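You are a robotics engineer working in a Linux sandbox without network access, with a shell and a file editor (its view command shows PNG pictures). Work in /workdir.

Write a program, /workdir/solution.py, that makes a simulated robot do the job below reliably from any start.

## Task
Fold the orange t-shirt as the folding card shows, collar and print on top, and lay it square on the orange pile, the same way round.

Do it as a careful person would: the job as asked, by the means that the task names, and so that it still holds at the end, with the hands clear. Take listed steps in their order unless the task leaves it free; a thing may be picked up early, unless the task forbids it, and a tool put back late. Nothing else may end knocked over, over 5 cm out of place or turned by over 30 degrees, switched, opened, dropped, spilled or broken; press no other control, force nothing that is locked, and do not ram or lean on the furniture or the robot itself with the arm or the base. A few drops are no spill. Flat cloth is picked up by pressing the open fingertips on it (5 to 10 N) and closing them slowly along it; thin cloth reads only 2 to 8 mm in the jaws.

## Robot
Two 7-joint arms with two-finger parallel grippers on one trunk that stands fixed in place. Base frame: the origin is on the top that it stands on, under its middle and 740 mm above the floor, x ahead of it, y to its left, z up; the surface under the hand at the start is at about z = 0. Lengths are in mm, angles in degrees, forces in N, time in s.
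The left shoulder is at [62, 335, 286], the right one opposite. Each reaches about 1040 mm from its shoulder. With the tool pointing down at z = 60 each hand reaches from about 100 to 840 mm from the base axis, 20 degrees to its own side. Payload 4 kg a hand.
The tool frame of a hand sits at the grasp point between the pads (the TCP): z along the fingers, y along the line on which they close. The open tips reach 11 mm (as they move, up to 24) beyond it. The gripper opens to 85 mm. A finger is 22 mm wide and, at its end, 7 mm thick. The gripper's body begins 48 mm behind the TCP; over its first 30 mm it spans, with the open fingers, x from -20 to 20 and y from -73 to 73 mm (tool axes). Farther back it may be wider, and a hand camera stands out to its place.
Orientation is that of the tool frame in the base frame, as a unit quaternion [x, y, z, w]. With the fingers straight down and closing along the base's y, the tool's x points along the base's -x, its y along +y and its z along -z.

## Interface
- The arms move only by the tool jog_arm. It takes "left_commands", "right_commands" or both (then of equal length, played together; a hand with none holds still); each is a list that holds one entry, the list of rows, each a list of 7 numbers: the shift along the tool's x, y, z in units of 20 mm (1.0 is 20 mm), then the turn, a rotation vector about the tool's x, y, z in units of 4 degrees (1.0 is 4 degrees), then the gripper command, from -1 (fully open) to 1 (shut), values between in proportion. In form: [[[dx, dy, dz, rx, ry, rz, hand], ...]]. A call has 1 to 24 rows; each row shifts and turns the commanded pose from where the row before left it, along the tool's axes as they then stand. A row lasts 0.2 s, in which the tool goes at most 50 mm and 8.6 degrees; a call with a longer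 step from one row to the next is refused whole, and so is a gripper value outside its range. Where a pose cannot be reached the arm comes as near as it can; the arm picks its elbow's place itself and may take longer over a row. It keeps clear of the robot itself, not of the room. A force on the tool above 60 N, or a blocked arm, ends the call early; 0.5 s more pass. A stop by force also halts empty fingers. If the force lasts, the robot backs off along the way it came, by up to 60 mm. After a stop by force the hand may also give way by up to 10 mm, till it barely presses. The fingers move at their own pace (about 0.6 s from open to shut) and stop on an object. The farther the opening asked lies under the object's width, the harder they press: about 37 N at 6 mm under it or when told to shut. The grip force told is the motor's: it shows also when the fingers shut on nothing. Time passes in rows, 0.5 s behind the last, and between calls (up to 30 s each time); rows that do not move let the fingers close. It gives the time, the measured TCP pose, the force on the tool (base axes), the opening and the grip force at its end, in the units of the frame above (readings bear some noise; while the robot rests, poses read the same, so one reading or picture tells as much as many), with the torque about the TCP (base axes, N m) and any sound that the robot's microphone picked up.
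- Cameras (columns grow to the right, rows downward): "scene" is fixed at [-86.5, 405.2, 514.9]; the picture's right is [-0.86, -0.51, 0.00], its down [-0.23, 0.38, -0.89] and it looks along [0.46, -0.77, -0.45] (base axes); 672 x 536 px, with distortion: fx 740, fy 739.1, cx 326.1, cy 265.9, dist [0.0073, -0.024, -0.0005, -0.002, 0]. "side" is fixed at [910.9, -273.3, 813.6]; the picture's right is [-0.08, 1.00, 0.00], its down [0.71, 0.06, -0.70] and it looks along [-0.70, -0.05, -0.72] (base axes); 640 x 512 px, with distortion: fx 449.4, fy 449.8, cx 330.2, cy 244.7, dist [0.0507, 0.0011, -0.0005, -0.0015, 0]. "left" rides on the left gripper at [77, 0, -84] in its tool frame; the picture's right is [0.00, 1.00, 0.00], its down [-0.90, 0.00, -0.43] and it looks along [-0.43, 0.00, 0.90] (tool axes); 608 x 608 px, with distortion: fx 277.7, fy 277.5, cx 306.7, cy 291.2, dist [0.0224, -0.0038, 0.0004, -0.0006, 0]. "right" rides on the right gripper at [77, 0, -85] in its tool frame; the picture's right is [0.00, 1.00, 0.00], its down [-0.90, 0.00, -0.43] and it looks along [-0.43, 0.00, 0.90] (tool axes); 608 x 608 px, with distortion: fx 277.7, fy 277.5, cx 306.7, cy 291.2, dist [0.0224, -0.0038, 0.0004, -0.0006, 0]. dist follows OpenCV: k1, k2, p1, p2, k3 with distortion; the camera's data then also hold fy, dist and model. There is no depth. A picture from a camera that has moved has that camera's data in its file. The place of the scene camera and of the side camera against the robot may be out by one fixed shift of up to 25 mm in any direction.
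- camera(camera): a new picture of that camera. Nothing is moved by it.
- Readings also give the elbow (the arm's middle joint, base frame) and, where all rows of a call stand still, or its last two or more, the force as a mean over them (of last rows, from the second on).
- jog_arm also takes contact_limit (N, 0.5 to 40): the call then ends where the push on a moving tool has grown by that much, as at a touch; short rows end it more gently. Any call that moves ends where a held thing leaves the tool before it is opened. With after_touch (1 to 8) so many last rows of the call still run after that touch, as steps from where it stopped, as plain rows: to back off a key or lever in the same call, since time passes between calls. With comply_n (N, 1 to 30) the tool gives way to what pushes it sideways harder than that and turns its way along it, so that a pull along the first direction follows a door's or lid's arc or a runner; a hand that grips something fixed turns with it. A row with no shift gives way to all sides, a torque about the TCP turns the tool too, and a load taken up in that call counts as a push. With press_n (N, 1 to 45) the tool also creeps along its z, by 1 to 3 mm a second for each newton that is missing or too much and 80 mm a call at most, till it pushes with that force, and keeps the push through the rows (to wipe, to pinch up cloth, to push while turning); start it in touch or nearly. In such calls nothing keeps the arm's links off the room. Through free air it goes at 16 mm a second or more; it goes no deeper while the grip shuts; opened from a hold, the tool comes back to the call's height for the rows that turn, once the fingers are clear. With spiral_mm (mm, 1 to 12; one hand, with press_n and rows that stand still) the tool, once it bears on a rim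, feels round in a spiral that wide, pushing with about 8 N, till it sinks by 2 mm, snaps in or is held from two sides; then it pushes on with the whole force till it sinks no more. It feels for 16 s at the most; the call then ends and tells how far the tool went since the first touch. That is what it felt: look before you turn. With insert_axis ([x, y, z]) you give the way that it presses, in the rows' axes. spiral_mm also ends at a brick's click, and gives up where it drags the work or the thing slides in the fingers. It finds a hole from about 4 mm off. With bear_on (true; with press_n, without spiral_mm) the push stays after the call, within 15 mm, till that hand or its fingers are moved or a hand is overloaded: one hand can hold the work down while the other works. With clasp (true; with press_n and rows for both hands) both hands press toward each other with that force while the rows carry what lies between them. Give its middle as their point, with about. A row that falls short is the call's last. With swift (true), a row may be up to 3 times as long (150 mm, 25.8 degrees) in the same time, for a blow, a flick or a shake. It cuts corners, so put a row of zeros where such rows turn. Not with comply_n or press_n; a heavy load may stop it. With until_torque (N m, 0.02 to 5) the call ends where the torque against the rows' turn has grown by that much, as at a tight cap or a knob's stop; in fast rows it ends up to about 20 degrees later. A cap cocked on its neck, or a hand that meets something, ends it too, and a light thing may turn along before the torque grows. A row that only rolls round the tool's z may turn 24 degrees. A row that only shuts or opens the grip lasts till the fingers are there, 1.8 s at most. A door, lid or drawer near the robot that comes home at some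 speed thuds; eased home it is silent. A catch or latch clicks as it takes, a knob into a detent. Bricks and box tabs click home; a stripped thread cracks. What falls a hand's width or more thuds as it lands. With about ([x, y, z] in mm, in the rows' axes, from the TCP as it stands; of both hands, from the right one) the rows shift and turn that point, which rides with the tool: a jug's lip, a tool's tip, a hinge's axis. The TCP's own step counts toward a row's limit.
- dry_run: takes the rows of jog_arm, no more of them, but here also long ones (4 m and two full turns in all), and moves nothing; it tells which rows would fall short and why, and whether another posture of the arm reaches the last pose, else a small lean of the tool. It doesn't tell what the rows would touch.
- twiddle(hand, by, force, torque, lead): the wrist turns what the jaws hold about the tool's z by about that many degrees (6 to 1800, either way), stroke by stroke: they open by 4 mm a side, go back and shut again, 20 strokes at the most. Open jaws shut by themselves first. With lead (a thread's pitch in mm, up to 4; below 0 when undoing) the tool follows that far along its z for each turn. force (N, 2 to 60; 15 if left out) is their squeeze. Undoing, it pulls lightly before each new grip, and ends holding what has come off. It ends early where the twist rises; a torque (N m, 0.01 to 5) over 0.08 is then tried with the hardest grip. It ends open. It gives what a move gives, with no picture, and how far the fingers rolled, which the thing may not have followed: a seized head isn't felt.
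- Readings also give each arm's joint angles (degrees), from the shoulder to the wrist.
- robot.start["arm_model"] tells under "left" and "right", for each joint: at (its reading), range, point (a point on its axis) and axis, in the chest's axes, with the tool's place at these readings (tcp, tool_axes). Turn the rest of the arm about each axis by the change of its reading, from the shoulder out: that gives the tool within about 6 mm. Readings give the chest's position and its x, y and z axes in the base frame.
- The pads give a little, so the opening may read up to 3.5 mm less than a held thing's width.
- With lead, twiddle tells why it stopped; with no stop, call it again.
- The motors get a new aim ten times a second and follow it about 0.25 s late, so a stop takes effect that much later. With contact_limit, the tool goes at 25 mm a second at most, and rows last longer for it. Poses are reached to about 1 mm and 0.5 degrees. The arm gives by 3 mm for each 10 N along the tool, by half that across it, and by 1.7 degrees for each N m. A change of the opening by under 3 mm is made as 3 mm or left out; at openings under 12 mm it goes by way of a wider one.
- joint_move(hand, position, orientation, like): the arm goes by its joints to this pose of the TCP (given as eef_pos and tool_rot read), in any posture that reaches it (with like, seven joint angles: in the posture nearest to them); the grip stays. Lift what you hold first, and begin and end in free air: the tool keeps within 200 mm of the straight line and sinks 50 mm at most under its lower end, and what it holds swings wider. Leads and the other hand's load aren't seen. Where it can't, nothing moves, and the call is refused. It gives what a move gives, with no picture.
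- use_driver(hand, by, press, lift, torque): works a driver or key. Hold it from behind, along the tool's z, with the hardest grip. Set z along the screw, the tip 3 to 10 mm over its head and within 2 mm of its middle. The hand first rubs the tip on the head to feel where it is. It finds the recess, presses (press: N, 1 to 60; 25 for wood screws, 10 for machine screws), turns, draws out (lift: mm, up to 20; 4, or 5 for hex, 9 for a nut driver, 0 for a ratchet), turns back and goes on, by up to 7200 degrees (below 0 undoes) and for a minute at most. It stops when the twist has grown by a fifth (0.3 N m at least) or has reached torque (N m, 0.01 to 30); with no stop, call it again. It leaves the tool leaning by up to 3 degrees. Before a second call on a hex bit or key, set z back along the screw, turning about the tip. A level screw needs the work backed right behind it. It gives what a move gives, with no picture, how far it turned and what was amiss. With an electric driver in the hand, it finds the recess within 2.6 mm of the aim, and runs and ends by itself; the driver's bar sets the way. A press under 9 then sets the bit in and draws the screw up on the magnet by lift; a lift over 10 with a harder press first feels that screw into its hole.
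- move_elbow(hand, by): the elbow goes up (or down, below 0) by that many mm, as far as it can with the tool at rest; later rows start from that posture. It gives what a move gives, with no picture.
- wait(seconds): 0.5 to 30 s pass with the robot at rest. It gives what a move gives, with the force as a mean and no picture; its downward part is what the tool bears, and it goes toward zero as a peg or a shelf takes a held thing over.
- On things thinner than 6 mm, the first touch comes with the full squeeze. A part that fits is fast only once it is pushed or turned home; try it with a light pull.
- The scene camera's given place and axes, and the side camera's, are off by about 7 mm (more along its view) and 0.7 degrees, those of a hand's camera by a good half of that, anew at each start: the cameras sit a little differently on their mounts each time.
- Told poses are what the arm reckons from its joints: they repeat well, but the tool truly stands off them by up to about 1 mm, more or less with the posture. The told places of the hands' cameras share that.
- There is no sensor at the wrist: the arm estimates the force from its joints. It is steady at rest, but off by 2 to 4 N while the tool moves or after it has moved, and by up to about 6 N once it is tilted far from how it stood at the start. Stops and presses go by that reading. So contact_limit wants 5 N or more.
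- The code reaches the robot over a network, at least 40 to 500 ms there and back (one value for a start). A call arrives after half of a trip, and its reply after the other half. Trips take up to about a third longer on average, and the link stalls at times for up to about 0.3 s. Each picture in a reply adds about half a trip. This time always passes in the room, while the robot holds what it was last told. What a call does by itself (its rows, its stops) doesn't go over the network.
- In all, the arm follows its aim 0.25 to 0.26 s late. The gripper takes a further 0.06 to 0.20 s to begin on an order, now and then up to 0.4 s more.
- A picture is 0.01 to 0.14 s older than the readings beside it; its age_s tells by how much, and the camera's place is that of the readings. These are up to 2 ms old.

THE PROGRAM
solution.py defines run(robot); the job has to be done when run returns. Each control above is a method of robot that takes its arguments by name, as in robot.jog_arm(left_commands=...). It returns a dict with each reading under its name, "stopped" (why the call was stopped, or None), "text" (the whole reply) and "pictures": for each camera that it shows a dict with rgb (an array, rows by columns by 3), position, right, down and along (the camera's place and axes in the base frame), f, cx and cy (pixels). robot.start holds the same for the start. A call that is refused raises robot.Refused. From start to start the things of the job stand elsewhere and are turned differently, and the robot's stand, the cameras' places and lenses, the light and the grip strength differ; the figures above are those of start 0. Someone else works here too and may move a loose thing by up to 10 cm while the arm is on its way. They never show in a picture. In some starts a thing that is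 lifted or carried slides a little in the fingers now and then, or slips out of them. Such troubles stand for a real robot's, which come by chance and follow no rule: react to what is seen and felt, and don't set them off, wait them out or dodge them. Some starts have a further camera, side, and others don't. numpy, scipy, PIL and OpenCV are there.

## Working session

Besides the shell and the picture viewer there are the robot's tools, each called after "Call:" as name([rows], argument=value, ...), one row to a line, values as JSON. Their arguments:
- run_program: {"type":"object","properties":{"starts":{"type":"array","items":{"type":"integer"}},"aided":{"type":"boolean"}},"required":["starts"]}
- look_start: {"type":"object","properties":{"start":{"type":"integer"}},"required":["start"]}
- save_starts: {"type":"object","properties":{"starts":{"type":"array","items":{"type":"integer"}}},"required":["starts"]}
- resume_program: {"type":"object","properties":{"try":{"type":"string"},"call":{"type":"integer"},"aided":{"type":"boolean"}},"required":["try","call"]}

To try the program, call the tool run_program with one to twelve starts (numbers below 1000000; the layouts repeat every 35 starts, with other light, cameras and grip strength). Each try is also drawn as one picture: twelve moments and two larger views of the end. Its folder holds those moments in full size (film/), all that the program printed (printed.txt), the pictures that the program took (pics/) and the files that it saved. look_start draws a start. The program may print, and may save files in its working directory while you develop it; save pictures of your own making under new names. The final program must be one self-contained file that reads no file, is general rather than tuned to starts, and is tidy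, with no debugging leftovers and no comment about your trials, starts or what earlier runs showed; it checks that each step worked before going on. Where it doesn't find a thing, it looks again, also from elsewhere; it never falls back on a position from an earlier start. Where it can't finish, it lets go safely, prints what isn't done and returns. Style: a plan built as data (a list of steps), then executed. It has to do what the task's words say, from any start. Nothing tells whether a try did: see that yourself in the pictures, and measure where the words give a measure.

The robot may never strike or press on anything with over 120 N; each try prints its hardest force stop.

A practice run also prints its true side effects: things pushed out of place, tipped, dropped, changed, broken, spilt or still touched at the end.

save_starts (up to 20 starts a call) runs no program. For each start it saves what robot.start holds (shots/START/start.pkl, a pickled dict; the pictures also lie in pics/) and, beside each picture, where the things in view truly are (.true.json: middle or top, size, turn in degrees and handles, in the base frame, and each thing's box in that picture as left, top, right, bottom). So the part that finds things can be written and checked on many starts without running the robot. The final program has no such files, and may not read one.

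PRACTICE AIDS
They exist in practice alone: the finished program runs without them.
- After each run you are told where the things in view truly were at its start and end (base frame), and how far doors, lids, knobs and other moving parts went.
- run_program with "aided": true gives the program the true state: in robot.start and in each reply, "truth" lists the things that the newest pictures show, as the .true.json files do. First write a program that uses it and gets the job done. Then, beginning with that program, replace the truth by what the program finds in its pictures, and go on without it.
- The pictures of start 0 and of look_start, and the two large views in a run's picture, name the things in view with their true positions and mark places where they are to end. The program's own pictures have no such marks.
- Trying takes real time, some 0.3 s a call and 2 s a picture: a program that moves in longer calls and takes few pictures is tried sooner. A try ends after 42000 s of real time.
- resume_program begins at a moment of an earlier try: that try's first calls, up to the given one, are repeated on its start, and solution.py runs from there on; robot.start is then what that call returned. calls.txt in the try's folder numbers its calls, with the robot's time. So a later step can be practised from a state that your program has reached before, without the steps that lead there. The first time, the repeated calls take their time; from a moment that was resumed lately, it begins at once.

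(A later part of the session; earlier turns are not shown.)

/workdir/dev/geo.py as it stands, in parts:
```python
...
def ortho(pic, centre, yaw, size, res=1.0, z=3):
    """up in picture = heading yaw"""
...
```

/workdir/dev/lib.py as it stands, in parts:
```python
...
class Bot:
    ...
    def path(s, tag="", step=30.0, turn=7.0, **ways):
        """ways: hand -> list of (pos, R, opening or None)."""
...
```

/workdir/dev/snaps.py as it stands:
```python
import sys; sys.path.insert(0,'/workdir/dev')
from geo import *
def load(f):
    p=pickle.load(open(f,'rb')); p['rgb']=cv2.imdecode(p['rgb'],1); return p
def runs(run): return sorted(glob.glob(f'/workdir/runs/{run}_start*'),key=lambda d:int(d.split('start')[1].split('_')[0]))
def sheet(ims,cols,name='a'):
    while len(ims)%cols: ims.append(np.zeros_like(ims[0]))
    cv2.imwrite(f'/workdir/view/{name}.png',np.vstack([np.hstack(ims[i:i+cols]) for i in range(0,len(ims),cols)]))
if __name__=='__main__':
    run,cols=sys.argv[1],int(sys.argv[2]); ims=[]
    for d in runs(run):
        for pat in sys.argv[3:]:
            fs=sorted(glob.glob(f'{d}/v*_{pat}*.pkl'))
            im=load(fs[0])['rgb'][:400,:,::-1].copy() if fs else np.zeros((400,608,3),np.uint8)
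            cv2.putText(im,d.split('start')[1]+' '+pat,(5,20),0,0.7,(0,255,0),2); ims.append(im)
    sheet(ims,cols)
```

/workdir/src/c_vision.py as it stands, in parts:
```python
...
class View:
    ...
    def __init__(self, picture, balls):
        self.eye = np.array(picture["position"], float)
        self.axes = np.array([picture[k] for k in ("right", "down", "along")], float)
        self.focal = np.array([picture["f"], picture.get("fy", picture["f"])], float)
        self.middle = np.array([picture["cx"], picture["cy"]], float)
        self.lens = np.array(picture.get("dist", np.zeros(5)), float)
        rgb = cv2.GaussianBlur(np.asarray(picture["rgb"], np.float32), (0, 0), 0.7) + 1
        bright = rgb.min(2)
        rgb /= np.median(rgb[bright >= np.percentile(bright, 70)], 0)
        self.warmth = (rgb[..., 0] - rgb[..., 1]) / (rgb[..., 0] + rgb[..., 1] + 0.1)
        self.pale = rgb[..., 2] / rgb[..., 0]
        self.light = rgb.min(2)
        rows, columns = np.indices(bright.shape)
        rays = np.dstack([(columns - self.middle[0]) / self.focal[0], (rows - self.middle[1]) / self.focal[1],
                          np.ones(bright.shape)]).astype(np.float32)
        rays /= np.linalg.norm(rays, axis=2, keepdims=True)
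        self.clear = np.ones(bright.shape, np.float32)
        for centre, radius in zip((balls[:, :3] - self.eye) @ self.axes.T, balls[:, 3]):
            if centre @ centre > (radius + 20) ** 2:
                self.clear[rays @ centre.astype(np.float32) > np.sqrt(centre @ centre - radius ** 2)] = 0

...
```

View /workdir/view/a.png

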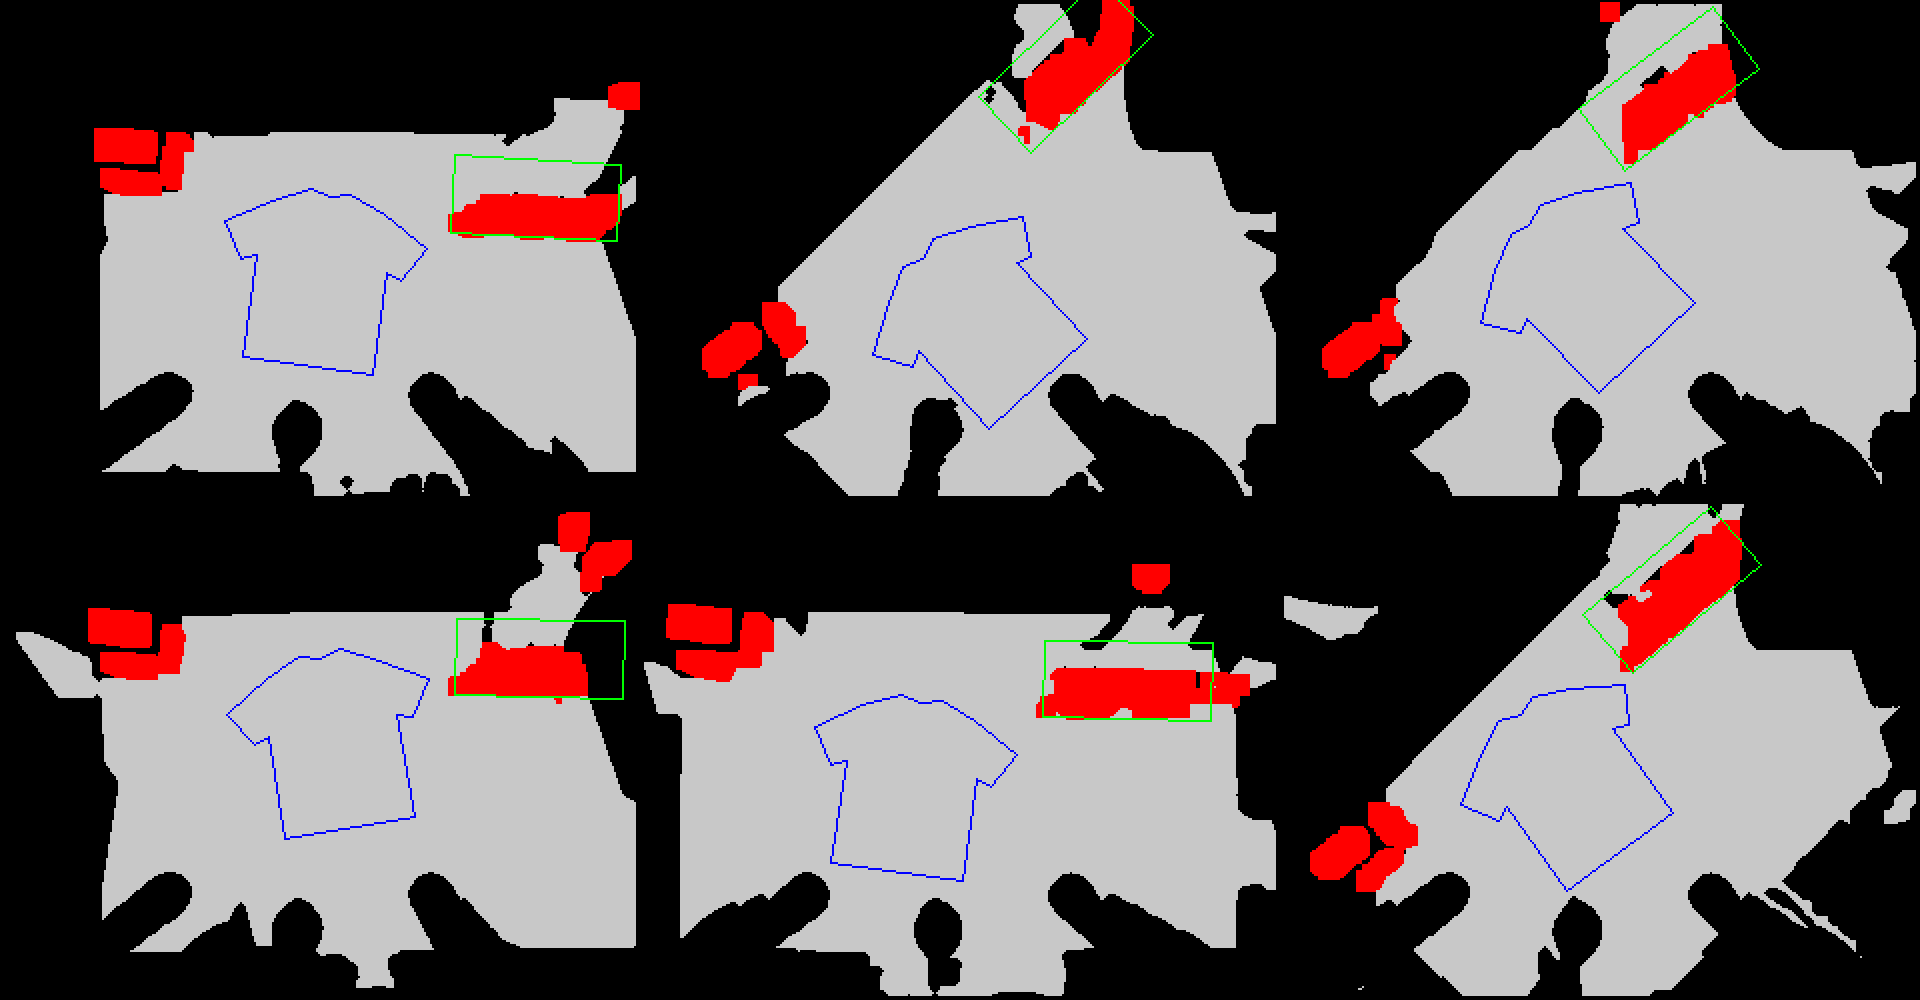

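```bash
cd /workdir; python3 - <<'E'
import sys; sys.path.insert(0,'dev')
from snaps import *
ims=[]
for d in runs('011')[:6]:
    p=load(glob.glob(d+'/v*mast*')[0]); im=ortho(p,(20,0),0,(300,200),0.5,z=115)[:,:,::-1].astype(float); im=np.clip(255*(im/255)**0.55,0,255).astype(np.uint8).copy()
    for x in range(-100,151,50): cv2.line(im,(0,int(300-(x-20)*2)),(400,int(300-(x-20)*2)),(0,160,0)); cv2.putText(im,str(x),(2,int(297-(x-20)*2)),0,0.5,(0,255,0))
    for y in (-50,0,50): cv2.line(im,(200-2*y,0),(200-2*y,600),(0,160,0))
    print(np.round(p['position'])); ims.append(im)
a=np.hstack(ims[:4]); b=cv2.imread('shots/28/pics/000_scene.png')[170:300,60:230]; c=cv2.imread('shots/7/pics/000_scene.png')[190:320,0:170]
b=np.hstack([cv2.resize(255*(x/255.)**0.6,(800,612),interpolation=cv2.INTER_CUBIC) for x in(b,c)]).clip(0,255).astype(np.uint8)
cv2.imwrite('view/a.png',np.vstack([a,b]))
E
```

```text
[ 61.   1. 339.]
[ 60.   1. 338.]
[ 60.   1. 339.]
[ 61.   0. 339.]
[ 60.  -0. 339.]
[ 60.   0. 339.]
```

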